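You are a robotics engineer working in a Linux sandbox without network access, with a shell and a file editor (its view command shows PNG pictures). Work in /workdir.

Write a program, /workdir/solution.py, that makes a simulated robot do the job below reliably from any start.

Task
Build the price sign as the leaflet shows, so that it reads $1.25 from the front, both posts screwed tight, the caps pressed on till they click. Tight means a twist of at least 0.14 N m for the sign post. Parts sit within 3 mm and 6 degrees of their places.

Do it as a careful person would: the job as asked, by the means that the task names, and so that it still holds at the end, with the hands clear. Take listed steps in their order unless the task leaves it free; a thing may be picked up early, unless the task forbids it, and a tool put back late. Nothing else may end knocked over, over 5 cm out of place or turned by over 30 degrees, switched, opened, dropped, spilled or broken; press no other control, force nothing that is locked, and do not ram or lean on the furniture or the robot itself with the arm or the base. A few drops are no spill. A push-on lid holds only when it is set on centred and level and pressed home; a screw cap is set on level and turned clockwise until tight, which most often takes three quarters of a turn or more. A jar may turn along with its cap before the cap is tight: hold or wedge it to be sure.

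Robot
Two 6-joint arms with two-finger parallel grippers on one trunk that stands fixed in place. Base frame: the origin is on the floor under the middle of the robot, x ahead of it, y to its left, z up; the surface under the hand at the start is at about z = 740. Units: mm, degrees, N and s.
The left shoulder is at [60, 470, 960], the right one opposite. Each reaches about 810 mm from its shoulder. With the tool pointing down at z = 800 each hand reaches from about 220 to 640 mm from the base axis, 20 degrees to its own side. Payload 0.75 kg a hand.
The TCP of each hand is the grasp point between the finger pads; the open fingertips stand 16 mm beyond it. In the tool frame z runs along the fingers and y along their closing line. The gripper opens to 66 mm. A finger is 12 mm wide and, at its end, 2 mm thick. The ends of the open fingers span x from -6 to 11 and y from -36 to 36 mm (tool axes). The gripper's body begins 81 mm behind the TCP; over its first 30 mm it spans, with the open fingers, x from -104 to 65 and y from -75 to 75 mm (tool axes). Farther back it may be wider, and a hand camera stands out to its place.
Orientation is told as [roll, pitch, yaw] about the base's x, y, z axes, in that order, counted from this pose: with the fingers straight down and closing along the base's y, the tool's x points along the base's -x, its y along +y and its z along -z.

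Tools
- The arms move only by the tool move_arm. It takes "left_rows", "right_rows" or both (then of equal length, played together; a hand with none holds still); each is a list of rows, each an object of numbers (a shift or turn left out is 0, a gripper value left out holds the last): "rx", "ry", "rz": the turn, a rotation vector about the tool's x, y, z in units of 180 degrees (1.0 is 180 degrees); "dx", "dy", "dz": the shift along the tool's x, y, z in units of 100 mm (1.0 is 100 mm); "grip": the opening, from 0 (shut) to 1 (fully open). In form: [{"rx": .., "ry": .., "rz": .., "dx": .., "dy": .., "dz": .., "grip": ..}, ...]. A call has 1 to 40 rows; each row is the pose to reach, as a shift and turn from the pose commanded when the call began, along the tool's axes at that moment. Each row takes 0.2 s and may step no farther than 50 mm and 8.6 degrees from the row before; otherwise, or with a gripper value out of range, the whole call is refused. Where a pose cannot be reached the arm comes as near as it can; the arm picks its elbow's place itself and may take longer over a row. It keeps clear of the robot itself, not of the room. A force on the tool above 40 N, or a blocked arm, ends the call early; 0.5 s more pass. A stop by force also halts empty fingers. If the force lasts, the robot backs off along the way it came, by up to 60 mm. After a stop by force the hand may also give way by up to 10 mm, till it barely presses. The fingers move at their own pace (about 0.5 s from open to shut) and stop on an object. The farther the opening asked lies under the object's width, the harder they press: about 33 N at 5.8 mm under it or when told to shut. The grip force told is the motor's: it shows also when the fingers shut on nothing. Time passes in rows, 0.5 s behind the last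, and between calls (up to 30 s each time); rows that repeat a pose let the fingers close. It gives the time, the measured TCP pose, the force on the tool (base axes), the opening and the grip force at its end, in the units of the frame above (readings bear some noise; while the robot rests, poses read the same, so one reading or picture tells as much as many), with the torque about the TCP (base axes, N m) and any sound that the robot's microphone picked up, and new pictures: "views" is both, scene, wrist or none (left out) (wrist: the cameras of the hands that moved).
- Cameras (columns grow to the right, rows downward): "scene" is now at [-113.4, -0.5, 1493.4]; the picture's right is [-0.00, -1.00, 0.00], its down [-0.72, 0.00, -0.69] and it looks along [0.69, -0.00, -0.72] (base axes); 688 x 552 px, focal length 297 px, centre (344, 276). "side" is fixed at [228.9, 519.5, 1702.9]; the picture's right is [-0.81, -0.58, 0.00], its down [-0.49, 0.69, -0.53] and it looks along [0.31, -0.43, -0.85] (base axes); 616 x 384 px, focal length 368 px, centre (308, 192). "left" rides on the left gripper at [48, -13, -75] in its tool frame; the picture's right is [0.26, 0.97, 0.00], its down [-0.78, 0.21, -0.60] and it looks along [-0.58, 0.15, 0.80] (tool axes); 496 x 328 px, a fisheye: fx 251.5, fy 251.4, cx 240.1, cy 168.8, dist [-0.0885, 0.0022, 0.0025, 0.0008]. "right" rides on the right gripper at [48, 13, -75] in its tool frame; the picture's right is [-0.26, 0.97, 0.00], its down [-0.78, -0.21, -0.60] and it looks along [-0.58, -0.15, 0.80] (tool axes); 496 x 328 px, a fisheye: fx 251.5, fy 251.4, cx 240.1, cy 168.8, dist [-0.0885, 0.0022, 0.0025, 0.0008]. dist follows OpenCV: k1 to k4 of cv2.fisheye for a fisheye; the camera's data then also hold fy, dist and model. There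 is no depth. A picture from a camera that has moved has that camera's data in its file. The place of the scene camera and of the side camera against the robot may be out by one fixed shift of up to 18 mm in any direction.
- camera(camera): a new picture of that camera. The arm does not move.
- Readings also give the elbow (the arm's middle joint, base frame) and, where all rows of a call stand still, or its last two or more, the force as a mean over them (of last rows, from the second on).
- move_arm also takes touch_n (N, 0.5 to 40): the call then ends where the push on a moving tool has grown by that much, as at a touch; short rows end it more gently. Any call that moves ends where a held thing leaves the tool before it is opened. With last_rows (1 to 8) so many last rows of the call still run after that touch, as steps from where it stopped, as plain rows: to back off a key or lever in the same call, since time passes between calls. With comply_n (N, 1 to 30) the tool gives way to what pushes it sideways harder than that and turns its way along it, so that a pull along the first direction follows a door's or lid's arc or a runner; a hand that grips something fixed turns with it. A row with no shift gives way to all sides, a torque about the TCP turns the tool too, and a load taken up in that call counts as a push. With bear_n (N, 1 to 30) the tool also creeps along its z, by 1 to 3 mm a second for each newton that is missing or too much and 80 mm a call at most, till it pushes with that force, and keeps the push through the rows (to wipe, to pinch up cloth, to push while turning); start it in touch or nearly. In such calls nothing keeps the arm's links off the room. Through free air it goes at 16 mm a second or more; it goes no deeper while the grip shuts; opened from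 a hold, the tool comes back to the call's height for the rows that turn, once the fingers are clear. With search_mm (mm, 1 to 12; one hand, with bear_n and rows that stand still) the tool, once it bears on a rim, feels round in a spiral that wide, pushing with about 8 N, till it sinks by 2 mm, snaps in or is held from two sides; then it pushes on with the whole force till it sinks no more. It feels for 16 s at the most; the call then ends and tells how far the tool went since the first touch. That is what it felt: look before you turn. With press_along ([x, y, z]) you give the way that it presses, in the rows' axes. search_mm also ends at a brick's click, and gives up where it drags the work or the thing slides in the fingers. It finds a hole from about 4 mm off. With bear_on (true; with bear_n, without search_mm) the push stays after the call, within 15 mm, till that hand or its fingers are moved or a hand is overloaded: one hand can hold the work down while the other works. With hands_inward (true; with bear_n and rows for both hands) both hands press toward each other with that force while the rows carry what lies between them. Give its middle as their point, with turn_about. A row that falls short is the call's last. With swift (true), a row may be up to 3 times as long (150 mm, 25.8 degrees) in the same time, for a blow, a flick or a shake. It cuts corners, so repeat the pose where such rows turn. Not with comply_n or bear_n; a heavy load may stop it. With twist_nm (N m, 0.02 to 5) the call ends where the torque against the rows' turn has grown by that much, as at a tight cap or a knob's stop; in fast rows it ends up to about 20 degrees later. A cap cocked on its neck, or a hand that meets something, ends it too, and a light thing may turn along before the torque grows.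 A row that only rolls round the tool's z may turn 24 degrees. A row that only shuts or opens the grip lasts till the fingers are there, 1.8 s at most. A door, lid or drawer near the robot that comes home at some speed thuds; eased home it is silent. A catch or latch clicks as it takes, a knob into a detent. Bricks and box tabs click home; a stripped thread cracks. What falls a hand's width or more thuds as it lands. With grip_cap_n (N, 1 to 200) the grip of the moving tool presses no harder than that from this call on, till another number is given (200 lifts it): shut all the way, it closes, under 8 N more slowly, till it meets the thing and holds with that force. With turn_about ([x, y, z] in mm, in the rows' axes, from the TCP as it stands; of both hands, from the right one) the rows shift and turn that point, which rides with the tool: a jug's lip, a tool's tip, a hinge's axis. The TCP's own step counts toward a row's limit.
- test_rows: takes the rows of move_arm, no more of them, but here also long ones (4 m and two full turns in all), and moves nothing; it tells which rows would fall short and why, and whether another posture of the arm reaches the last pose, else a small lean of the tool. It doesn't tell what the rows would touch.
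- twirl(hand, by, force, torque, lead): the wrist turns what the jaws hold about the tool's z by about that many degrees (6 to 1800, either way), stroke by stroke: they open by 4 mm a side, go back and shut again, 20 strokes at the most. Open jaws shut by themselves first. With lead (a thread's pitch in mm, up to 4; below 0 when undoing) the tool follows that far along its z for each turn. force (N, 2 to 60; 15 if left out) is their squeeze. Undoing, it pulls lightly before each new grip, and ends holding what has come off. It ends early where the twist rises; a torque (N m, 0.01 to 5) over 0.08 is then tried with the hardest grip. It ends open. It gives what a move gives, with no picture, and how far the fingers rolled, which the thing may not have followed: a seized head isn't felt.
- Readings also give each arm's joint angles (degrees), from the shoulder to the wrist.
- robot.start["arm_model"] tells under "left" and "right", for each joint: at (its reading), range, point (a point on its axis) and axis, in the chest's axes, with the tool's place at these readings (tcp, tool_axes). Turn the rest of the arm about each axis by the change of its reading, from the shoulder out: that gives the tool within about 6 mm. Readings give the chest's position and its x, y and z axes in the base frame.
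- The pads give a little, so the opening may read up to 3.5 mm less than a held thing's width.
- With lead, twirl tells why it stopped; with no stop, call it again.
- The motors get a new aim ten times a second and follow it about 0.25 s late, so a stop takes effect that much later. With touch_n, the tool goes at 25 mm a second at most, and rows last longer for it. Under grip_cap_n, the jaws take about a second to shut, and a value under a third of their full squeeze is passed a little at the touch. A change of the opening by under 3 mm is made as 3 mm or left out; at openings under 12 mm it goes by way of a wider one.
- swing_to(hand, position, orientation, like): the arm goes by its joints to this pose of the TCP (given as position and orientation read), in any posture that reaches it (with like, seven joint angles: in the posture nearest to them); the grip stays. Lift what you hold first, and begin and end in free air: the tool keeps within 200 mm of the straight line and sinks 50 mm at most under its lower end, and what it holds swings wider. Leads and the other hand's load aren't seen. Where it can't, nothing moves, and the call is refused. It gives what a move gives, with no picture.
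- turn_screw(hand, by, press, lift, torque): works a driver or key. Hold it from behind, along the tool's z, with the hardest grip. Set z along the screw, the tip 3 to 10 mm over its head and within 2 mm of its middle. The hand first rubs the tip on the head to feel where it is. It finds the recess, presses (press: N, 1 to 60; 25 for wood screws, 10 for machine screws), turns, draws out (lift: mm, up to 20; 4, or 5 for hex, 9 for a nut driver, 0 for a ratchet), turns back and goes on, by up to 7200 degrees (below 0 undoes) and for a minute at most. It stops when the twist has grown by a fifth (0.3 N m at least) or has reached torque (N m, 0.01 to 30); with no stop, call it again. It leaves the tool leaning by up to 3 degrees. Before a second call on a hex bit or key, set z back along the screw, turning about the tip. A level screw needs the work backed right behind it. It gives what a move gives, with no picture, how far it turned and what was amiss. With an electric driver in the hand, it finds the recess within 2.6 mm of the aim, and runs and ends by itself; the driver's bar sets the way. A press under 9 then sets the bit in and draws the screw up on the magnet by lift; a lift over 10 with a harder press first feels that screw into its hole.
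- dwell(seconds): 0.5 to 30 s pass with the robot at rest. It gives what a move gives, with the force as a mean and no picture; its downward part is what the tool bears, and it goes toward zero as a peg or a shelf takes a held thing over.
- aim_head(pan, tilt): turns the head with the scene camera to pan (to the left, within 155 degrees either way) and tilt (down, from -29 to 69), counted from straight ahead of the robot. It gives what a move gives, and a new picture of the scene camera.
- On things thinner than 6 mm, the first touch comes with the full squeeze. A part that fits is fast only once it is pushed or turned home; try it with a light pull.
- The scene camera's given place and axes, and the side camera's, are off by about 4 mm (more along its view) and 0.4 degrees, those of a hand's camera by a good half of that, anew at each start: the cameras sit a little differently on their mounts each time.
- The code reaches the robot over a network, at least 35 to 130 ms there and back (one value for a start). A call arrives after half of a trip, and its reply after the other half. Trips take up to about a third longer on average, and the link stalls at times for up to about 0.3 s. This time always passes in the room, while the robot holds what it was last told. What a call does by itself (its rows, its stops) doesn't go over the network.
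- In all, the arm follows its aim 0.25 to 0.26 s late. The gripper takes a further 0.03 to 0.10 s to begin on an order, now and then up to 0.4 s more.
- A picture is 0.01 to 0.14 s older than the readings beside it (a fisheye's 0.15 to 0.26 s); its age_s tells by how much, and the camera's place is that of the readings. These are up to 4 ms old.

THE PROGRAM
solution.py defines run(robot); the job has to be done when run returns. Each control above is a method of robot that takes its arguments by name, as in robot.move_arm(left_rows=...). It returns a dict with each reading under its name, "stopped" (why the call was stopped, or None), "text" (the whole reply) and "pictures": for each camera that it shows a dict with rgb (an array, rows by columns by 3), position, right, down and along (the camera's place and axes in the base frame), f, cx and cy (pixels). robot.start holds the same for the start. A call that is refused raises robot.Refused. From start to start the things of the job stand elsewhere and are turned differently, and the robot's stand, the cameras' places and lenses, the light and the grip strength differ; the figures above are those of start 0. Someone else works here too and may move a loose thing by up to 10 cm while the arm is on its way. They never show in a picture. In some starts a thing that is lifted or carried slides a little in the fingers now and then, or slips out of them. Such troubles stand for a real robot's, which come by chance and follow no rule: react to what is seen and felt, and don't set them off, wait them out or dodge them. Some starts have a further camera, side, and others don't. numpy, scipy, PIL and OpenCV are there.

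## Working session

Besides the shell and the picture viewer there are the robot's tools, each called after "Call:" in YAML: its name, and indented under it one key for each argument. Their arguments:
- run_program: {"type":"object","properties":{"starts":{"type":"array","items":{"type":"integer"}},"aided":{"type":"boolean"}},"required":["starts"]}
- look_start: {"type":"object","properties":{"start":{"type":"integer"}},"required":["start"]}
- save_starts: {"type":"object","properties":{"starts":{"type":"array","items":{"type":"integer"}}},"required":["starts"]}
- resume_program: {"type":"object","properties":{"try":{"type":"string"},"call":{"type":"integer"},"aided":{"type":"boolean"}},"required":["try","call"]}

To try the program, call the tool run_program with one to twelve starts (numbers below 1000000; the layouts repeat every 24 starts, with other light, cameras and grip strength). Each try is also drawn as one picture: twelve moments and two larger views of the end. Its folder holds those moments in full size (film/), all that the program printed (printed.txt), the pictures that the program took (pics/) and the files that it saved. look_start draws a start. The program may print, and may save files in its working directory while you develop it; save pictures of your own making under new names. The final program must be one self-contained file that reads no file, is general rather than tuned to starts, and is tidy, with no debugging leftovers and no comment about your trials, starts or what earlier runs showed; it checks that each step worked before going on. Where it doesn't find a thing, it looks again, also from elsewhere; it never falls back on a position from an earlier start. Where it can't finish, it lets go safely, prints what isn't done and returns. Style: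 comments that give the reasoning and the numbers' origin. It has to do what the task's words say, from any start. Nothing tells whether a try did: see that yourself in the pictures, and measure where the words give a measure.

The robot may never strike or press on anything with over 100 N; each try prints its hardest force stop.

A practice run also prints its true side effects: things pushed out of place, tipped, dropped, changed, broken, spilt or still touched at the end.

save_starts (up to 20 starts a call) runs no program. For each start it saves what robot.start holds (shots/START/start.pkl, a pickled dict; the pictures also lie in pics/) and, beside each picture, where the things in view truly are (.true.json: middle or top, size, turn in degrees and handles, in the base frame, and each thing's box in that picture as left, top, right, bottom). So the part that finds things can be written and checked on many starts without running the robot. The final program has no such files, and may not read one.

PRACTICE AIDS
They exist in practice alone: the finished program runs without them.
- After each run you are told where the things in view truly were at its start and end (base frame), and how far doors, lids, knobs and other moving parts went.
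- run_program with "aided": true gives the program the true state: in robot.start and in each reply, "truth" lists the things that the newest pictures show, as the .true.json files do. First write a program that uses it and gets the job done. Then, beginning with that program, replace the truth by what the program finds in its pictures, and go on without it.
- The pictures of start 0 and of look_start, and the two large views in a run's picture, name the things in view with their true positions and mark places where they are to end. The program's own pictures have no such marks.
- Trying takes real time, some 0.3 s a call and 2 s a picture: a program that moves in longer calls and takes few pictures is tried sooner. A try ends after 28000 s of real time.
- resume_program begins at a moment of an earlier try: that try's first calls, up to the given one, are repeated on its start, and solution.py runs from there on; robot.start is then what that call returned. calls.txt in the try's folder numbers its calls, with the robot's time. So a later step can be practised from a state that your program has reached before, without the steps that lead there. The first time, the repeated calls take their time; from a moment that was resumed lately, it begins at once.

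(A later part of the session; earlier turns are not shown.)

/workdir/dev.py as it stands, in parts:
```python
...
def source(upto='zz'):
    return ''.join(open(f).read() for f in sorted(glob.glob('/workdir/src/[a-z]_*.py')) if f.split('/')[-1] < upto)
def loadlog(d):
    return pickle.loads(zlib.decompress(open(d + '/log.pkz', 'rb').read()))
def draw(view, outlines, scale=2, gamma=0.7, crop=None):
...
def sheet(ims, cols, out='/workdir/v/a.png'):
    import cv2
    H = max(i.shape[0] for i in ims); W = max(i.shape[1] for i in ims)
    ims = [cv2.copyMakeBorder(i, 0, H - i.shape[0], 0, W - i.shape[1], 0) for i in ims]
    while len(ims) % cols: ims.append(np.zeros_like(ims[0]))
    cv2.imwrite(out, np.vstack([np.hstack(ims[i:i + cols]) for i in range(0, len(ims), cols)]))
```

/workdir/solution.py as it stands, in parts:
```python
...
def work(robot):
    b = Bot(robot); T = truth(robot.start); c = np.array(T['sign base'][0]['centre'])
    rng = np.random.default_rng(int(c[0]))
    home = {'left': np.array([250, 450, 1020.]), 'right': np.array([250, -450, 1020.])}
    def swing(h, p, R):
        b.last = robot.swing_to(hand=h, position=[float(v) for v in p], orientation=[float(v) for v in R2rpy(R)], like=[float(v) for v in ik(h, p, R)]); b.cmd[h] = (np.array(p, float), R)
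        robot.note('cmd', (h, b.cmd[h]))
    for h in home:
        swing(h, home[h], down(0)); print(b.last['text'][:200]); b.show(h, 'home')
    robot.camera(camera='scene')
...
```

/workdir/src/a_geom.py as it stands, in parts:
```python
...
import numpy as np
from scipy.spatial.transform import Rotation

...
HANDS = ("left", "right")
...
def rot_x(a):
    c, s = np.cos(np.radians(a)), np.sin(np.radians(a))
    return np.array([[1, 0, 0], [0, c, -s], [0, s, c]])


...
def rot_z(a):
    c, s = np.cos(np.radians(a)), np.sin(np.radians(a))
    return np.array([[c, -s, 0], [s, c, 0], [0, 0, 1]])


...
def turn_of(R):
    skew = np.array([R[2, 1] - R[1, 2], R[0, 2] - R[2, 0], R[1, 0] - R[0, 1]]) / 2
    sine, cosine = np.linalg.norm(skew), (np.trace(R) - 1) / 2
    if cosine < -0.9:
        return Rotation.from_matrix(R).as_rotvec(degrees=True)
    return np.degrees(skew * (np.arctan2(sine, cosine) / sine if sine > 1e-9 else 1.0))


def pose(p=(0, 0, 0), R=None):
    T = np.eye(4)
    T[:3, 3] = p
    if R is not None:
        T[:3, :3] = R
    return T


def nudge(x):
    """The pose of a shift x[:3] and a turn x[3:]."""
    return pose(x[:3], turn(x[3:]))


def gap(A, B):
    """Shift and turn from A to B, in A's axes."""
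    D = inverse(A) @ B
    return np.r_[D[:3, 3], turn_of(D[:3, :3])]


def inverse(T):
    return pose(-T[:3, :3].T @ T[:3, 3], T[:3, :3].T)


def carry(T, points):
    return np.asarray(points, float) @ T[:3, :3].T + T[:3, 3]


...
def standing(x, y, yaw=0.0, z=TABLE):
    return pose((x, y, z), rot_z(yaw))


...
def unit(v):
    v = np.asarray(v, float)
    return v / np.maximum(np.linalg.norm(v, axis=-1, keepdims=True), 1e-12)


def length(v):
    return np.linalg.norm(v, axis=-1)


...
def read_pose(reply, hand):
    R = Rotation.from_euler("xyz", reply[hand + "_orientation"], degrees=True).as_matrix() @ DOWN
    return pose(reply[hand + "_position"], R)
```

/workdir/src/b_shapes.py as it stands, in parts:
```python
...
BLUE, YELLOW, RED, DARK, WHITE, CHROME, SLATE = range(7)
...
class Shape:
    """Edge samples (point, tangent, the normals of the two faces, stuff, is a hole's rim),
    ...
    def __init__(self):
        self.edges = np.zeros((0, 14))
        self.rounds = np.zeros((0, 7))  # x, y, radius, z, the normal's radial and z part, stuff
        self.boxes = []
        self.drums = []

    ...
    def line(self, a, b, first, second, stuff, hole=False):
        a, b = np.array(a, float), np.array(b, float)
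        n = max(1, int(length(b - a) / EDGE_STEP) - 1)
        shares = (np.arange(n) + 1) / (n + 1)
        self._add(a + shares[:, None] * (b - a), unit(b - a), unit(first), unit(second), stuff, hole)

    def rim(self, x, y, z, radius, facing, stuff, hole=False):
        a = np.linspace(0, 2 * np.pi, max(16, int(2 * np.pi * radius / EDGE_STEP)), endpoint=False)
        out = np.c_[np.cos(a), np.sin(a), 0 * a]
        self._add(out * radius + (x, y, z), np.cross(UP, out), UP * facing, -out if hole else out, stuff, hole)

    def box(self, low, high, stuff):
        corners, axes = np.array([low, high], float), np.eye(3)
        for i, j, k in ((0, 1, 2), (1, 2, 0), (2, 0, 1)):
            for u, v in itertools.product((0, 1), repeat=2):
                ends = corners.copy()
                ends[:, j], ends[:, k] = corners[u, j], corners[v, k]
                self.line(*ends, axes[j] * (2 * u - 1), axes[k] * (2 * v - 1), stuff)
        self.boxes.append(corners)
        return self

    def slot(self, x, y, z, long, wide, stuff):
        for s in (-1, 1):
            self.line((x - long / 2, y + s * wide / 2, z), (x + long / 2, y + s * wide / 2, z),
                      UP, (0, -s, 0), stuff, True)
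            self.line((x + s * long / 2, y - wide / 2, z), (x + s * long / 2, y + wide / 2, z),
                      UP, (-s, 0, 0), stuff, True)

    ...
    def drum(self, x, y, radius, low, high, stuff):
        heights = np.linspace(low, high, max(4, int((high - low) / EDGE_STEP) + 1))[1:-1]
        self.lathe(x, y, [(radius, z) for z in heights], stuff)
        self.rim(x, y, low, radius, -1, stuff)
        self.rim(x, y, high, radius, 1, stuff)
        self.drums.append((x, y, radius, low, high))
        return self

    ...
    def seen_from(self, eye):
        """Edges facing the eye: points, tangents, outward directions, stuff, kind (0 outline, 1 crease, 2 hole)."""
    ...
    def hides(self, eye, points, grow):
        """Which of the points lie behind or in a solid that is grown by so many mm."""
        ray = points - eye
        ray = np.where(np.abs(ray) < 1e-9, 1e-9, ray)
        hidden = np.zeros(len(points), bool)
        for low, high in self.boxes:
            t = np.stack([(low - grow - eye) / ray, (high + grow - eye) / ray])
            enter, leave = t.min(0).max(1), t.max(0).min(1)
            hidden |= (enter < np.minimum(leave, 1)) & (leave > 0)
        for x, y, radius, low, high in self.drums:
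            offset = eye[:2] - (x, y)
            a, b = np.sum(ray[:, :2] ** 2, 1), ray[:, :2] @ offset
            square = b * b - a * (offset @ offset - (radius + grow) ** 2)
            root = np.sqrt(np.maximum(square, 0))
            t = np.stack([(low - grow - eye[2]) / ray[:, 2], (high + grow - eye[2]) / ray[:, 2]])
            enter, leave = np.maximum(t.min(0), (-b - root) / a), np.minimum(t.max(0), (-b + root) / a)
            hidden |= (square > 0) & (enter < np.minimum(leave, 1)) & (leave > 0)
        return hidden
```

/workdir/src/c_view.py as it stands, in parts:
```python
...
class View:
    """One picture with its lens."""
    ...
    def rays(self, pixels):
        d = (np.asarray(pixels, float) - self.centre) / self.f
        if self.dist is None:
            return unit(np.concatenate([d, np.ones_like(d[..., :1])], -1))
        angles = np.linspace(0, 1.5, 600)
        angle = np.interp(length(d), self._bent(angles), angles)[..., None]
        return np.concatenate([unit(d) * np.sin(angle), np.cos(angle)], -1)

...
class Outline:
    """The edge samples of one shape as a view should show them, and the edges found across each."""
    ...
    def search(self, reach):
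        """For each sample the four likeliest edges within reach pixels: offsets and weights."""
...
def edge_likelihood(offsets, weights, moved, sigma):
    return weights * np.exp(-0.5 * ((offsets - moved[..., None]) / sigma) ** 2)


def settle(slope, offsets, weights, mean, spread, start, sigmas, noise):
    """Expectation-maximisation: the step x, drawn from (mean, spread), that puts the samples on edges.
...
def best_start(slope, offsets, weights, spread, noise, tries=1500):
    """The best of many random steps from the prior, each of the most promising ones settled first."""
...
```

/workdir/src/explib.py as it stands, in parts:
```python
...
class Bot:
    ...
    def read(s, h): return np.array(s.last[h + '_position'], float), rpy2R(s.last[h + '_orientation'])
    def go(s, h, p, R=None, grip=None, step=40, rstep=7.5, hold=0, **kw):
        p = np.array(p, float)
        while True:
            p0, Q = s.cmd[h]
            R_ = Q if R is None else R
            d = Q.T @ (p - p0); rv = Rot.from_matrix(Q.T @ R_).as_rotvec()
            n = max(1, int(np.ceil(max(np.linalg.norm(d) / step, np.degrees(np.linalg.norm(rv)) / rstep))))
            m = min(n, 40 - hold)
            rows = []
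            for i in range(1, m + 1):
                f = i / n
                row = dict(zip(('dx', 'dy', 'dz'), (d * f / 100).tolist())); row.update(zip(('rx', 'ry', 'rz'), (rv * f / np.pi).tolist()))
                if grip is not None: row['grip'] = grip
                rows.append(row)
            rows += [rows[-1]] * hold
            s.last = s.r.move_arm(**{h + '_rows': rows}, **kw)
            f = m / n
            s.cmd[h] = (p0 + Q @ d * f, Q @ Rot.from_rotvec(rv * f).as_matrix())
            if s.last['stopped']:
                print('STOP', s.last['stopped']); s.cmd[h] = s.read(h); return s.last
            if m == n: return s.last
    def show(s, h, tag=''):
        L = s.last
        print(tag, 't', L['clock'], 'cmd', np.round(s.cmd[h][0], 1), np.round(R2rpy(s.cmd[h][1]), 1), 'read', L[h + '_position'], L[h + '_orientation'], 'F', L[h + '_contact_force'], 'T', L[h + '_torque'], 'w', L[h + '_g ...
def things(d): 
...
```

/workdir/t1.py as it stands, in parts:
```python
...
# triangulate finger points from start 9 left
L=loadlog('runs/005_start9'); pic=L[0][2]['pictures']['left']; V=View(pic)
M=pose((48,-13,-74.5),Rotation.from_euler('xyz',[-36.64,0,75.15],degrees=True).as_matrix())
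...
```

```bash
cd /workdir; cat > t2.py <<'EOF'
from dev import *; exec(source())
from scipy.optimize import least_squares
def M0(h): return pose((48,-13 if h=='left' else 13,-74.5),Rotation.from_euler('xyz',[-36.64,0,75.15 if h=='left' else 104.85],degrees=True).as_matrix())
data=[]
for s in range(24):
    d=pickle.load(open(f'shots/{s}/start.pkl','rb'))
    for h in HANDS: data.append(((s,h),View(d['pictures'][h]),d[h+'_grip_width']))
for s in (9,13,23,17):
    for c,kw,r in loadlog(f'runs/005_start{s}')[1:]:
        if c=='move_arm' and r['pictures']:
            for h,p in r['pictures'].items():
                if r[h+'_grip_width']>10: data.append(((s,h),View(p),r[h+'_grip_width']))
keys=sorted({k for k,_,_ in data})
G=np.array([[9.2,0.8,13.5],[19,17,-30],[9.2,0.2,14],[0.7,0,11.7],[-0.5,0,9],[-6,0,-20],[-7,0,-25],[-12,0,-52.]])
def finger(G,s):
    S=Shape(); m=np.array([1,s,1])
    for a,b,out in ((0,1,(0.5,0.7,0.5)),(2,3,(0,-1,0.5)),(4,5,(-0.5,-1,0)),(6,7,(-0.5,-1,0))):
        o=unit(out); e=unit(np.array([48,0,-75])-G[a])
        S.line(G[a]*m,G[b]*m,(0.3*o+e)*m,(0.3*o-e)*m,DARK)
    return S
X={k:np.zeros(6) for k in keys}
P0=np.diag(np.array([2,2,2,.25,.25,.25])**2)
def outl(k,V,w,G,x,reach):
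    C=inverse(M0(k[1])@nudge(x)); O=[]
    for s in (-1,1):
        near = s==(-1 if k[1]=='left' else 1)
        S=finger(G,s)
        if near and w<60: S.edges=S.edges[S.edges[:,1]*s>0.7]
        pl=C@pose((0,s*w/2,0)); o=Outline(V,S,pl).search(reach); o.pl=pl; o.s=s; O.append(o)
    return O
def stack(O):
    sl=[]
    for o in O:
        J=np.array([gap(o.pl,inverse(nudge(e*1e-2))@o.pl)*100 for e in np.eye(6)]).T
        sl.append(o.slope@J)
    return np.vstack(sl),np.vstack([o.offsets for o in O]),np.vstack([o.weights for o in O])
for it in range(6):
    rows=[]
    for k in keys:
        for rep in range(2):
            O=sum([outl(k,V,w,G,X[k],14 if it==0 and rep==0 else 4) for kk,V,w in data if kk==k],[]); sl,of,we=stack(O)
            st=best_start(sl,of,we,P0,1.0) if it==0 and rep==0 else np.zeros(6)
            dx,_,sc=settle(sl,of,we,-X[k],P0,st,(2,1.5,1,1,1),1.0); X[k]=X[k]+dx
        O=sum([outl(k,V,w,G,X[k],3) for kk,V,w in data if kk==k],[]); sl,of,we=stack(O)
        like=edge_likelihood(of,we,np.zeros(len(of)),1.5 if it<3 else 0.8); sh=like/(CLUTTER+like.sum(1,keepdims=True)); wt=sh.sum(1); res=(sh*of).sum(1)/np.maximum(wt,1e-6)
        JG=[]
        for o in O:
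            p=o.points*np.array([1,o.s,1]); J=np.zeros((len(p),8,3)); best=np.full(len(p),9.)
            for a in (0,2,4,6):
                d=G[a+1]-G[a]; t=(p-G[a])@d/(d@d); e=length(p-G[a]-t[:,None]*d); m=(e<1e-3)&(t>0)&(t<1)
                g=o.slope[:,:3]*np.array([1,o.s,1]); J[m,a]=(g*(1-t[:,None]))[m]; J[m,a+1]=(g*t[:,None])[m]
            JG.append(J.reshape(len(p),24))
        rows.append((k,np.vstack(JG),sl,res,wt))
    n=24+6*len(keys); H=np.zeros((n,n)); g=np.zeros(n); H[:24,:24]+=np.eye(24)/3**2
    for i in (10,13): H[i,i]+=100; g[i]+=100*(0-G.ravel()[i])
    for i,(k,JG,sl,res,wt) in enumerate(rows):
        ix=np.r_[0:24,24+6*i:30+6*i]; J=np.c_[JG,sl]; H[np.ix_(ix,ix)]+=(J*wt[:,None]).T@J; g[ix]+=J.T@(wt*res)
        H[np.ix_(ix[24:],ix[24:])]+=np.linalg.inv(P0); g[ix[24:]]-=np.linalg.inv(P0)@X[k]
    d=np.linalg.solve(H,g); G=G+d[:24].reshape(8,3)
    for i,k in enumerate(keys): X[k]=X[k]+d[24+6*i:30+6*i]
    R=np.concatenate([r[3] for r in rows]); W=np.concatenate([r[4] for r in rows]); print(it,np.sqrt((W*R*R).sum()/W.sum()),W.mean())
print(G); A=np.array([X[k] for k in keys]); print(A[::2].mean(0),A[1::2].mean(0),A.std(0),np.abs(A).max(0))
pickle.dump((G,X),open('mounts.pkl','wb'))
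sheet([draw(V,outl(k,V,w,G,X[k],3),2,0.6,(80,70,300,258)) for k,V,w in [data[i] for i in (0,3,8,48,49,50)]],3)
EOF
python3 t2.py
```

```text
0 0.7662359898672779 0.8833445881982225
1 0.5920379700059711 0.8975039625579246
2 0.33213744444265275 0.9159956805212364
3 0.22112559092312448 0.9081026994977429
4 0.2179111125610424 0.9080421150107515
5 0.21844091446472766 0.9077085844119865
[[  9.22   3.52  14.49]
 [ 17.89  21.85 -28.28]
 [  9.57   0.11  17.49]
 [ -0.41  -0.01  17.21]
 [ -0.95  -0.    17.62]
 [-13.9    3.59 -18.  ]
 [-15.59   4.06 -22.88]
 [-24.9    6.68 -48.83]]
[ 0.43 -0.02  0.2  -0.01  0.08  0.07] [-0.08  0.13 -0.11 -0.02  0.01  0.01] [1.38 0.96 2.65 0.1  0.1  0.1 ] [3.03 2.62 5.68 0.26 0.24 0.25]
```

View /workdir/v/a.png

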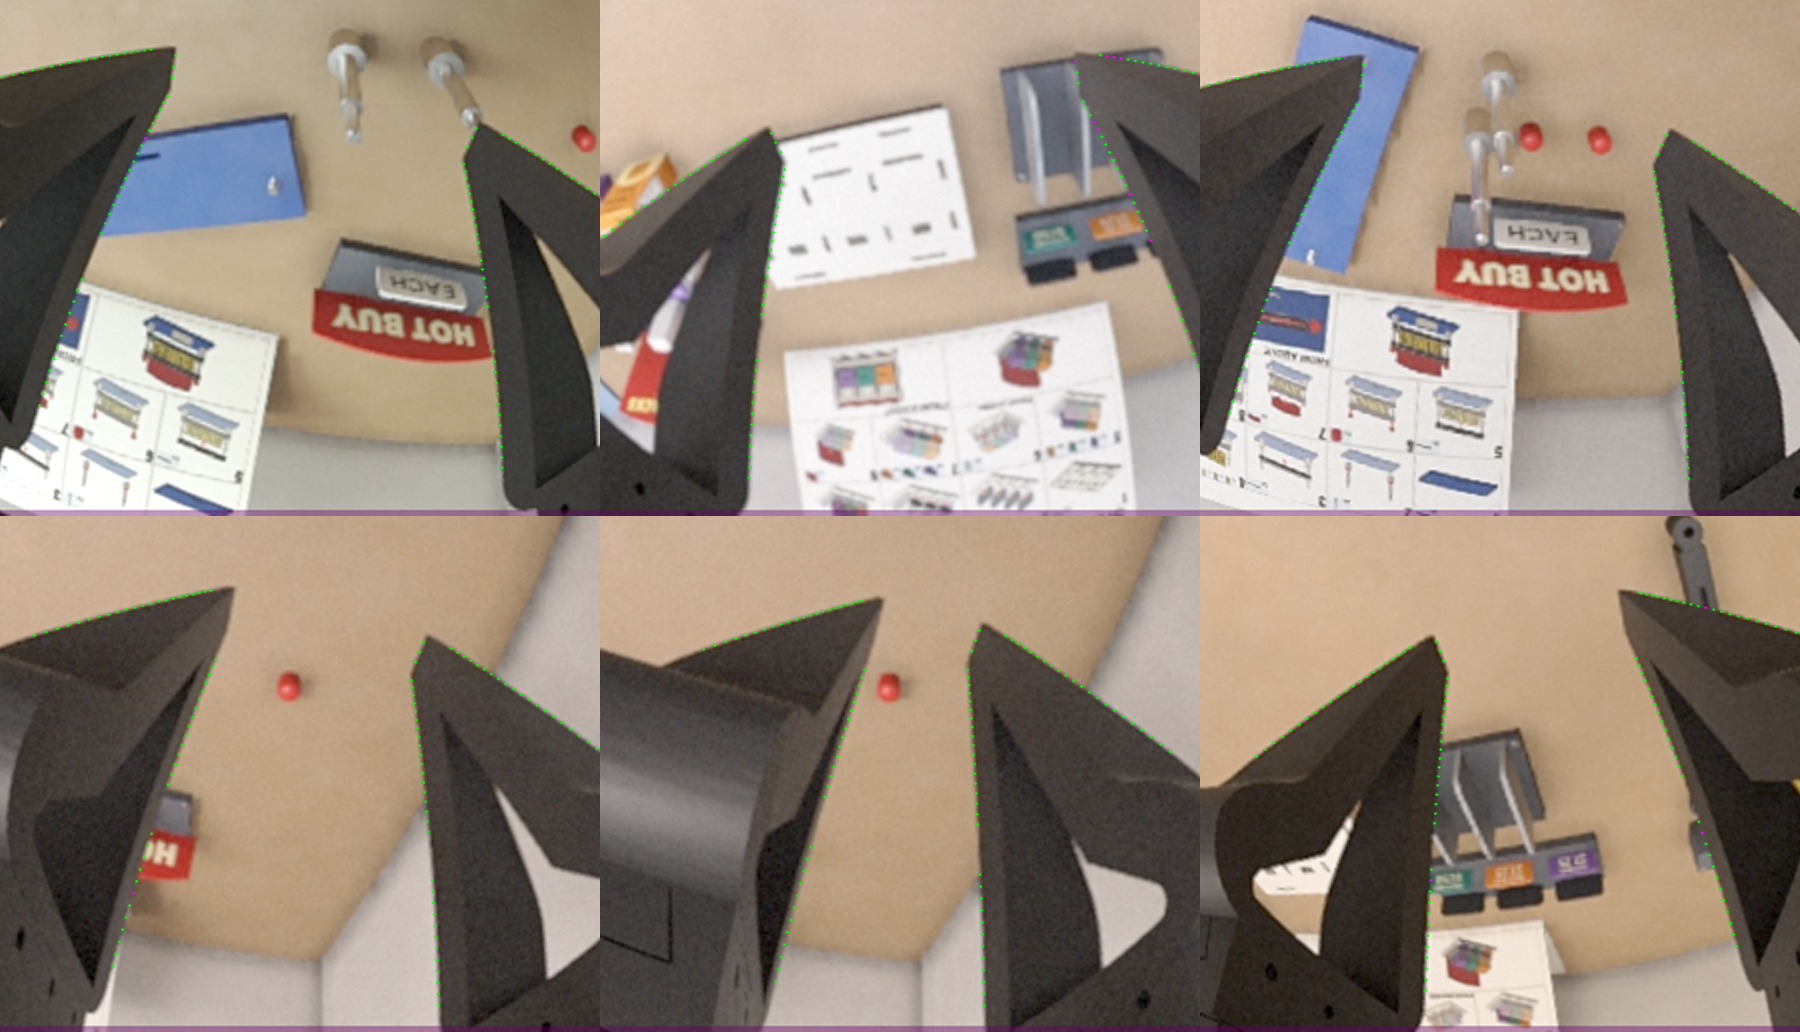

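```bash
cd /workdir; python3 - <<'EOF'
import re
s=open('src/b_shapes.py').read()
s=s.replace("        self.boxes = []\n","        self.hulls = []\n")
s=s.replace("""        self.boxes.append(corners)
        return self
""","""        return self.solid(list(itertools.product(*corners.T)))

    def solid(self, corners):
        self.hulls.append(np.unique(ConvexHull(corners).equations.round(6), axis=0))
        return self
""")
s=s.replace("""        for low, high in self.boxes:
            t = np.stack([(low - grow - eye) / ray, (high + grow - eye) / ray])
            enter, leave = t.min(0).max(1), t.max(0).min(1)
""","""        for faces in self.hulls:
            rate = ray @ faces[:, :3].T
            t = (grow - faces[:, :3] @ eye - faces[:, 3]) / np.where(rate == 0, 1e-12, rate)
            enter, leave = np.where(rate < 0, t, -np.inf).max(1), np.where(rate < 0, np.inf, t).min(1)
""")
open('src/b_shapes.py','w').write(s)
s=open('src/a_geom.py').read()
s=s.replace("from scipy.spatial.transform","from scipy.spatial import ConvexHull\nfrom scipy.spatial.transform")
open('src/a_geom.py','w').write(s)
EOF
cat > src/d_hand.py <<'EOF'
# ---------------------------------------------------------------------------
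# The gripper. A finger's points are (x, distance from its pad, z) in the tool's frame,
# triangulated from the hand cameras' pictures at several openings.
# ---------------------------------------------------------------------------

MOUNT = {"left": pose((48.0, -13.0, -75.0), rot_z(75.15) @ rot_x(-36.64)),
         "right": pose((48.0, 13.0, -75.0), rot_z(104.85) @ rot_x(-36.64))}
FULL_OPENING = 66.0
# Straight stretches of a finger's outline: from, to, outward direction.
FINGER_LINES = (((9.22, 3.52, 13.99), (17.89, 21.85, -28.78), (0.5, 0.7, 0.5)),
                ((9.57, 0.11, 16.99), (-0.41, 0.0, 16.71), (0.0, -1.0, 0.5)),
                ((-0.95, 0.0, 17.12), (-13.9, 3.59, -18.5), (-0.5, -1.0, 0.0)),
                ((-15.59, 4.06, -23.38), (-24.9, 6.68, -49.33), (-0.5, -1.0, 0.0)))
FINGER_BLADE = ((9.6, 0, 17), (-0.6, 0, 17), (9, 2.3, 17), (-0.6, 2.3, 17), (20, 26, -38), (-20, 26, -38),
                (21, 4, -40), (-33, 8, -72), (21, 6, -72), (21, 27, -72), (-33, 27, -72))
FINGER_KNUCKLE = [(20 + 9.5 * np.cos(a), y, -51 + 9.5 * np.sin(a)) for a in np.arange(10) * np.pi / 5 for y in (5, 26)]


def finger_shape(side):
    shape, mirror = Shape(), np.array([1.0, side, 1.0])
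    for a, b, out in FINGER_LINES:
        to_eye = unit(MOUNT["left"][:3, 3] * (1, 0, 1) - a)
        shape.line(a * mirror, b * mirror, (0.3 * unit(out) + to_eye) * mirror, (0.3 * unit(out) - to_eye) * mirror,
                   DARK)
    return shape


FINGER_OUTLINE = {side: finger_shape(side) for side in (-1, 1)}
FINGER_SOLID = {side: Shape().solid(np.array(FINGER_BLADE) * (1, side, 1)).solid(np.array(FINGER_KNUCKLE) * (1, side, 1))
                for side in (-1, 1)}
# The body behind the fingers, as the robot's description gives it, with the camera and the wrist.
PALM_SOLID = (Shape().solid(list(itertools.product((-104, 65), (-75, 75), (-111, -72))))
              .solid(list(itertools.product((-60, 65), (-45, 45), (-230, -111)))))


def hand_solids(tool, opening, palm=True):
    parts = [(FINGER_SOLID[side], tool @ pose((0, side * opening / 2, 0))) for side in (-1, 1)]
    return parts + [(PALM_SOLID, tool)] if palm else parts


def mask_fingers(view, mount, opening):
    """Takes the camera's own fingers, with a margin of about 3 pixels, out of the usable picture."""
    rows, columns = np.mgrid[0:view.height:2, 0:view.width:2]
    far = view.rays(np.c_[columns.ravel(), rows.ravel()] + 0.5) * 500
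    hidden = np.zeros(len(far), bool)
    for shape, place in hand_solids(inverse(mount), opening, palm=False):
        back = inverse(place)
        hidden |= shape.hides(back[:3, 3], carry(back, far), 0.3)
    hidden = cv2.dilate(hidden.reshape(rows.shape).astype(np.uint8), np.ones((3, 3), np.uint8))
    view.usable &= np.kron(hidden, np.ones((2, 2), np.uint8))[:view.height, :view.width] == 0


EOF
cat > bundle.py <<'EOF'
from dev import *; exec(source())
from scipy.spatial import cKDTree
G0=dict(bh=16,bl=132,bw=47.5,sx=112,sy=0,sr=4.5,sr2=4,sh=27,sly=-33,sll=42,slw=5,
  tl=97,tw=11,te=7,tn=8,tsw=7.4,t1=76,t2=35,tsl=37.4,tsp=21.4,
  gl=97,gw=11,ge=4.5,gn=8,gsx=50,gsl=33,gsw=5,
  p1=36,p2=112,pr2=6.5,pr3=4,pr1=13,
  rl=112,rw=15,rh=18,rh2=50,rw2=15,rl2=112)
def shapes(g):
    class A: pass
    a=A(); a.__dict__.update(g); S={}
    b=Shape().box((-a.bl,-a.bw,0),(a.bl,a.bw,a.bh),BLUE); b.slot(0,a.sly,a.bh,a.sll,a.slw,BLUE)
    for s in (-1,1): b.drum(s*a.sx,a.sy,a.sr,a.bh,a.sh,CHROME); b.drum(s*a.sx,a.sy,a.sr2,a.sh,30,CHROME)
    S['sign base']=b
    for n,H,l,w,e,nk in (('tile rail',20,a.tl,a.tw,a.te,a.tn),('grooved rail',22,a.gl,a.gw,a.ge,a.gn)):
        r=Shape().box((-l,-w,0),(l,w,H),DARK)
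        for s in (-1,1):
            r.drum(s*a.sx,0,12,0,H,DARK); r.rim(s*a.sx,0,H,e,1,DARK,True); r.solid(list(itertools.product((s*90,s*108),(-nk,nk),(0,H+.3))))
        if H==20:
            for x in (-a.t1,-a.t2,a.t2,a.t1): r.slot(x,0,H,a.tsl,a.tsw,DARK)
            r.slot(0,0,H,a.tsp,a.tsw,DARK)
        else:
            for s in (-1,1): r.slot(s*a.gsx,0,H,a.gsl,a.gsw,DARK)
        S[n]=r
    S['sign post']=Shape().drum(0,0,a.pr1,0,a.p1,CHROME).drum(0,0,a.pr2,a.p1,a.p2,CHROME).drum(0,0,a.pr3,a.p2,146,CHROME)
    r=Shape().box((-a.rl,-a.rw,0),(a.rl,a.rw,a.rh),SLATE).box((-a.rl2,65-a.rw2,0),(a.rl2,65+a.rw2,a.rh2),SLATE)
    for x,w in ((-78,18),(-26,18),(26,18),(78,10)): r.box((x-w,-3,4),(x+w,3,76),YELLOW)
    for x in (-52,0,52): r.box((x-18,62,36),(x+18,68,108),YELLOW)
    S['rack']=r
    return S
def truths(s):
    T={}
    for f in glob.glob(f'shots/{s}/pics/*.true.json'):
        for t in json.load(open(f))['things']: T[(t['name'],tuple(t['centre']))]=t
    out=[]
    for (n,c),t in T.items():
        if n in('sign base','tile rail','grooved rail','sign post'): out.append([n,standing(c[0],c[1],t['yaw'])])
        if n=='five tile': out.append(['rack',standing(588,c[1]-78,-90)])
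    return out
GG,MX=pickle.load(open('mounts.pkl','rb'))
def mount(s,h): return pose((48,-13 if h=='left' else 13,-75),MOUNT[h][:3,:3])@nudge(MX[(s,h)])
def views():
    out=[]
    for tag,h,L,cmd,pic in pickle.load(open('runs/004_start5/log.pkl','rb')): out.append((5,h,L,pic))
    for s in (9,13,23,17):
        last=None
        for c,kw,r in loadlog(f'runs/005_start{s}')[1:]:
            if c=='note': continue
            if 'clock' in r: last=r
            if c=='camera' and kw['camera'] in HANDS: out.append((s,kw['camera'],last,r['pictures'][kw['camera']]))
    return out
def outlines(V,C,things,S,reach):
    Ci=inverse(C); O=[]
    for i,(n,T) in enumerate(things):
        o=Outline(V,S[n],Ci@T,[(S[m],Ci@U) for j,(m,U) in enumerate(things) if j!=i]).search(reach); o.pl=Ci@T; o.i=i; o.n=n
        if len(o.pixels): O.append(o)
    return O
def stack(O):
    sl=[o.slope@np.array([gap(o.pl,inverse(nudge(e*1e-2))@o.pl)*100 for e in np.eye(6)]).T for o in O]
    return np.vstack(sl),np.vstack([o.offsets for o in O]),np.vstack([o.weights for o in O])
if __name__=='__main__':
    S=shapes(G0); res=[]; ims=[]
    for s,h,L,pic in views():
        V=View(pic); M=mount(s,h); mask_fingers(V,M,L[h+'_grip_width']); T=read_pose(L,h); C=T@M; th=truths(s)
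        for reach,sp in ((40,(8,3)),(12,(3,1)),(4,(3,1)),(3,(3,1))):
            O=outlines(V,C,th,S,reach); sl,of,we=stack(O); P0=np.diag(np.repeat(sp,3)**2.)
            st=best_start(sl,of,we,P0,1.0,6000) if reach>5 else np.zeros(6)
            dx,_,sc=settle(sl,of,we,np.zeros(6),P0,st,(2,1.5,1,1,1),1.0); C=C@nudge(dx)
        O=outlines(V,C,th,S,3); sl,of,we=stack(O); ok=((we*(np.abs(of)<1)).max(1)>0.15).mean()
        Tt=C@inverse(M); print(s,h,len(sl),'%.2f'%ok,Tt[:3,3]-T[:3,3],turn_of(Tt[:3,:3]@T[:3,:3].T),gap(T,Tt)[3:])
        res.append((s,h,L,pic,C,ok)); ims.append(draw(V,O,1))
    pickle.dump(res,open('views.pkl','wb')); sheet(ims[0:30:2]+ims[40:41],4)
EOF
time python3 bundle.py | head -62
```

```text
5 left 563 0.82 [-0.9  -0.31  4.13] [-1.53  1.53 -0.59] [1.87 1.08 0.59]
5 left 610 0.77 [-1.3  -1.18  4.13] [-1.38  1.39 -0.15] [1.69 0.99 0.14]
5 left 576 0.81 [-1.38 -1.39  3.46] [-1.42  0.89 -0.13] [1.6  0.5  0.12]
5 left 332 0.75 [-0.12 -1.08  3.3 ] [-1.62  1.37  0.05] [ 1.93  0.89 -0.06]
5 left 553 0.70 [-2.49 -1.25  3.85] [-1.33  1.43  0.18] [ 1.65  1.04 -0.18]
5 left 736 0.73 [-0.99  0.72  1.82] [-0.26  0.89  0.63] [ 0.1   0.8  -0.78]
5 left 603 0.77 [-0.78 -0.07  4.05] [-1.52  1.56 -0.26] [1.87 1.11 0.27]
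5 left 567 0.83 [-0.68  0.16  4.17] [-1.6   1.61 -0.48] [1.96 1.14 0.49]
5 left 302 0.61 [-3.56 -3.85  6.64] [-0.33 -0.13  0.4 ] [ 0.33 -0.13 -0.4 ]
5 left 334 0.71 [-4.14  0.09  3.73] [-0.68  0.8   0.92] [ 0.13  0.8  -1.14]
5 left 389 0.71 [2.   3.58 0.33] [-0.41  0.51  1.1 ] [-0.49  0.51 -1.07]
5 left 408 0.70 [ 1.97  2.56 -0.53] [-0.11 -0.52  1.31] [-0.86 -0.51 -1.  ]
5 left 384 0.80 [-4.26 -1.67  0.37] [-0.8   0.17  0.35] [ 0.63  0.17 -0.61]
5 left 118 0.84 [ 1.77 -6.78 -1.48] [-0.87  0.76  0.33] [ 0.87  0.76 -0.33]Traceback (most recent call last):
  File "/workdir/bundle.py", line 65, in <module>
    O=outlines(V,C,th,S,reach); sl,of,we=stack(O); P0=np.diag(np.repeat(sp,3)**2.)
                                         ~~~~~^^^
  File "/workdir/bundle.py", line 59, in stack
    return np.vstack(sl),np.vstack([o.offsets for o in O]),np.vstack([o.weights for o in O])
           ~~~~~~~~~^^^^
    return _nx.concatenate(arrs, 0, dtype=dtype, casting=casting)
           ~~~~~~~~~~~~~~~^^^^^^^^^^^^^^^^^^^^^^^^^^^^^^^^^^^^^^^
ValueError: need at least one array to concatenate

real	0m5.247s
user	0m8.552s
sys	0m0.459s
```

View /workdir/v/a.png

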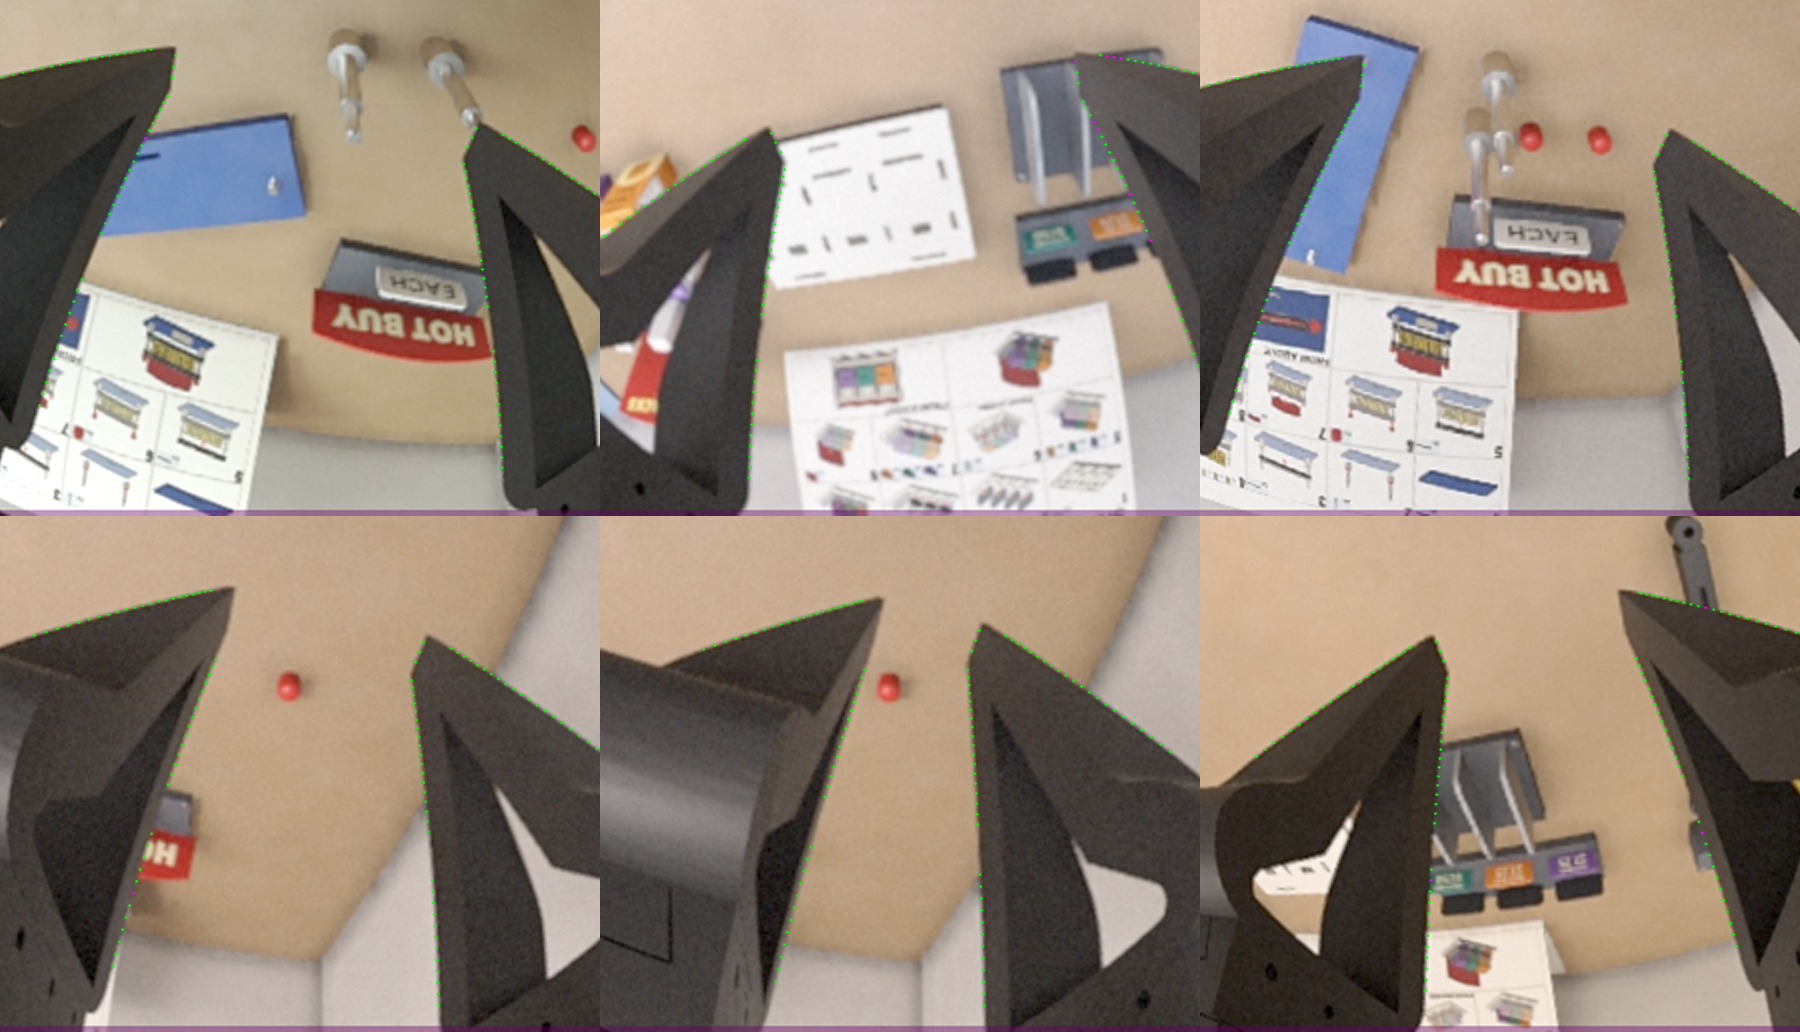

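```bash
cd /workdir; sed -i "s/^        for reach,sp in ((40/        if sum(len(o.pixels) for o in outlines(V,C,th,S,3))<100: continue\n&/" bundle.py; python3 bundle.py > /dev/null
cat > bundle2.py <<'EOF'
from bundle import *
res=pickle.load(open('views.pkl','rb')); res=[r for r in res if r[5]>0.5]; print(len(res))
g=dict(G0); names=[k for k in g if k not in('bl','bw','pr1','tn','gn')]
TH={s:truths(s) for s in {r[0] for r in res}}; TH0={s:[T.copy() for _,T in TH[s]] for s in TH}
Vs=[]
for s,h,L,pic,C,ok in res:
    V=View(pic); mask_fingers(V,mount(s,h),L[h+'_grip_width']); Vs.append(V)
Cs=[r[4] for r in res]; cams=sorted({r[:2] for r in res}); K={c:np.zeros(3) for c in cams}
oi={}; n=len(names)
for s in TH:
    for i in range(len(TH[s])): oi[s,i]=n; n+=3
ki={c:n+3*j for j,c in enumerate(cams)}; n+=3*len(cams); c0=n; n+=6*len(res)
for it,sig in enumerate((2,2,1.5,1.5,1,1,.7,.7,.7)):
    S=shapes(g); SP={k:shapes({**g,k:g[k]+0.25}) for k in names}
    H=np.eye(n)*1e-3; b=np.zeros(n); tot=[]; OO=[]
    for j in range(len(names)): H[j,j]+=1
    for (s,i),ix in oi.items():
        e=gap(TH0[s][i],TH[s][i][1])[[0,1,5]]; w=np.full(3,1/0.3**2 if TH[s][i][0]!='rack' else 1e4); H[range(ix,ix+3),range(ix,ix+3)]+=w; b[ix:ix+3]-=w*e
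    for c,ix in ki.items():
        w=1/np.array([5,2,2.])**2; H[range(ix,ix+3),range(ix,ix+3)]+=w; b[ix:ix+3]-=w*K[c]
    for v,(r,V) in enumerate(zip(res,Vs)):
        k=K[r[:2]]; V.f=np.array([251.5,251.4])+k[0]; V.centre=np.array([239.6,168.3])+k[1:]
        O=outlines(V,Cs[v],TH[r[0]],S,5); OO.append(O)
        for o in O:
            like=edge_likelihood(o.offsets,o.weights,np.zeros(len(o.pixels)),sig); sh=like/(CLUTTER+like.sum(1,keepdims=True)); wt=sh.sum(1); e=(sh*o.offsets).sum(1)/np.maximum(wt,1e-6)
            eye=inverse(o.pl)[:3,3]; f0=S[o.n].seen_from(eye); t0=cKDTree(f0[:,:3]); mine=f0[t0.query(o.points)[1]]
            J=[];ix=[]
            for j,k in enumerate(names):
                A,B=SP[k][o.n],S[o.n]
                if A.edges.shape==B.edges.shape and A.rounds.shape==B.rounds.shape and np.allclose(A.edges,B.edges) and np.allclose(A.rounds,B.rounds): continue
                f1=A.seen_from(eye); key=lambda f:np.c_[f[:,:3],3*np.abs(f[:,3:6]),2*f[:,6:9]]
                d=f1[cKDTree(key(f1)).query(key(mine))[1],:3]-o.points; d-=mine[:,3:6]*np.sum(d*mine[:,3:6],1)[:,None]; d[length(d)>0.4]=0
                J.append(np.sum(d*o.slope[:,:3],1)/0.25); ix.append(j)
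            J+=list(o.slope[:,[0,1,5]].T); ix+=range(oi[r[0],o.i],oi[r[0],o.i]+3)
            J+=[np.sum((o.pixels-V.centre)*o.normal,1)/251.5,o.normal[:,0],o.normal[:,1]]; ix+=range(ki[r[:2]],ki[r[:2]]+3)
            J+=list(stack([o])[0].T); ix+=range(c0+6*v,c0+6*v+6)
            J=np.array(J).T; H[np.ix_(ix,ix)]+=(J*wt[:,None]).T@J; b[ix]+=J.T@(wt*e); tot.append(np.c_[wt,e])
    d=np.linalg.solve(H,b)*1.0
    for j,k in enumerate(names): g[k]+=d[j]*(1.5 if it<5 else 1)
    for (s,i),ix in oi.items(): TH[s][i][1]=TH[s][i][1]@nudge([d[ix],d[ix+1],0,0,0,d[ix+2]])
    for c,ix in ki.items(): K[c]=K[c]+d[ix:ix+3]
    for v in range(len(res)): Cs[v]=Cs[v]@nudge(d[c0+6*v:c0+6*v+6])
    t=np.vstack(tot); print(it,np.sqrt((t[:,0]*t[:,1]**2).sum()/t[:,0].sum()),t[:,0].mean())
print({k:round(float(v),2) for k,v in g.items()}); print(K)
Sg=np.linalg.inv(H)
pickle.dump((g,TH,[(r[0],r[1],r[2],r[3],C,Sg[c0+6*v:c0+6*v+6,c0+6*v:c0+6*v+6]) for v,(r,C) in enumerate(zip(res,Cs))],K),open('bundle.pkl','wb'))
sheet([draw(Vs[i],OO[i],2) for i in (3,11,20,22,23,26)],2)
EOF
time python3 bundle2.py
```

```text
81
0 0.7968964738494435 0.863096876480186
1 0.6612200529009961 0.8724640272630588
2 0.5247267114611697 0.8647249128817542
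3 0.5019324481269309 0.8671510590587136
4 0.4334376286093633 0.8489802858610903
5 0.4184964029325844 0.8500037069678367
6 0.3800583440145922 0.8291326699003411
7 0.37308304627282485 0.829623606070438
8 0.37122877337351523 0.829540929138064
{'bh': 14.9, 'bl': 132.0, 'bw': 47.5, 'sx': 111.56, 'sy': 4.75, 'sr': 0.52, 'sr2': 0.0, 'sh': 26.67, 'sly': -32.6, 'sll': 42.55, 'slw': 5.45, 'tl': 97.65, 'tw': 10.51, 'te': 6.91, 'tn': 8.0, 'tsw': 6.58, 't1': 73.99, 't2': 33.09, 'tsl': 37.12, 'tsp': 21.36, 'gl': 97.53, 'gw': 10.77, 'ge': 4.37, 'gn': 8.0, 'gsx': 49.97, 'gsl': 32.67, 'gsw': 5.46, 'p1': 39.88, 'p2': 113.85, 'pr2': 6.3, 'pr3': 3.77, 'pr1': 13.0, 'rl': 109.79, 'rw': 17.48, 'rh': 16.51, 'rh2': 48.64, 'rw2': 17.7, 'rl2': 109.67}
{(5, 'left'): array([0.34, 0.61, 1.43]), (5, 'right'): array([0.29, 2.1 , 2.26]), (9, 'left'): array([0.42, 3.21, 1.33]), (9, 'right'): array([0.91, 1.97, 1.93]), (13, 'left'): array([0.76, 2.13, 0.66]), (13, 'right'): array([ 0.16, -0.97,  0.84]), (17, 'left'): array([-0.67, -1.81,  0.2 ]), (23, 'left'): array([0.3 , 1.39, 1.14]), (23, 'right'): array([-0.33,  1.95, -0.03])}
real	0m55.839s
user	0m58.987s
sys	0m1.082s
```

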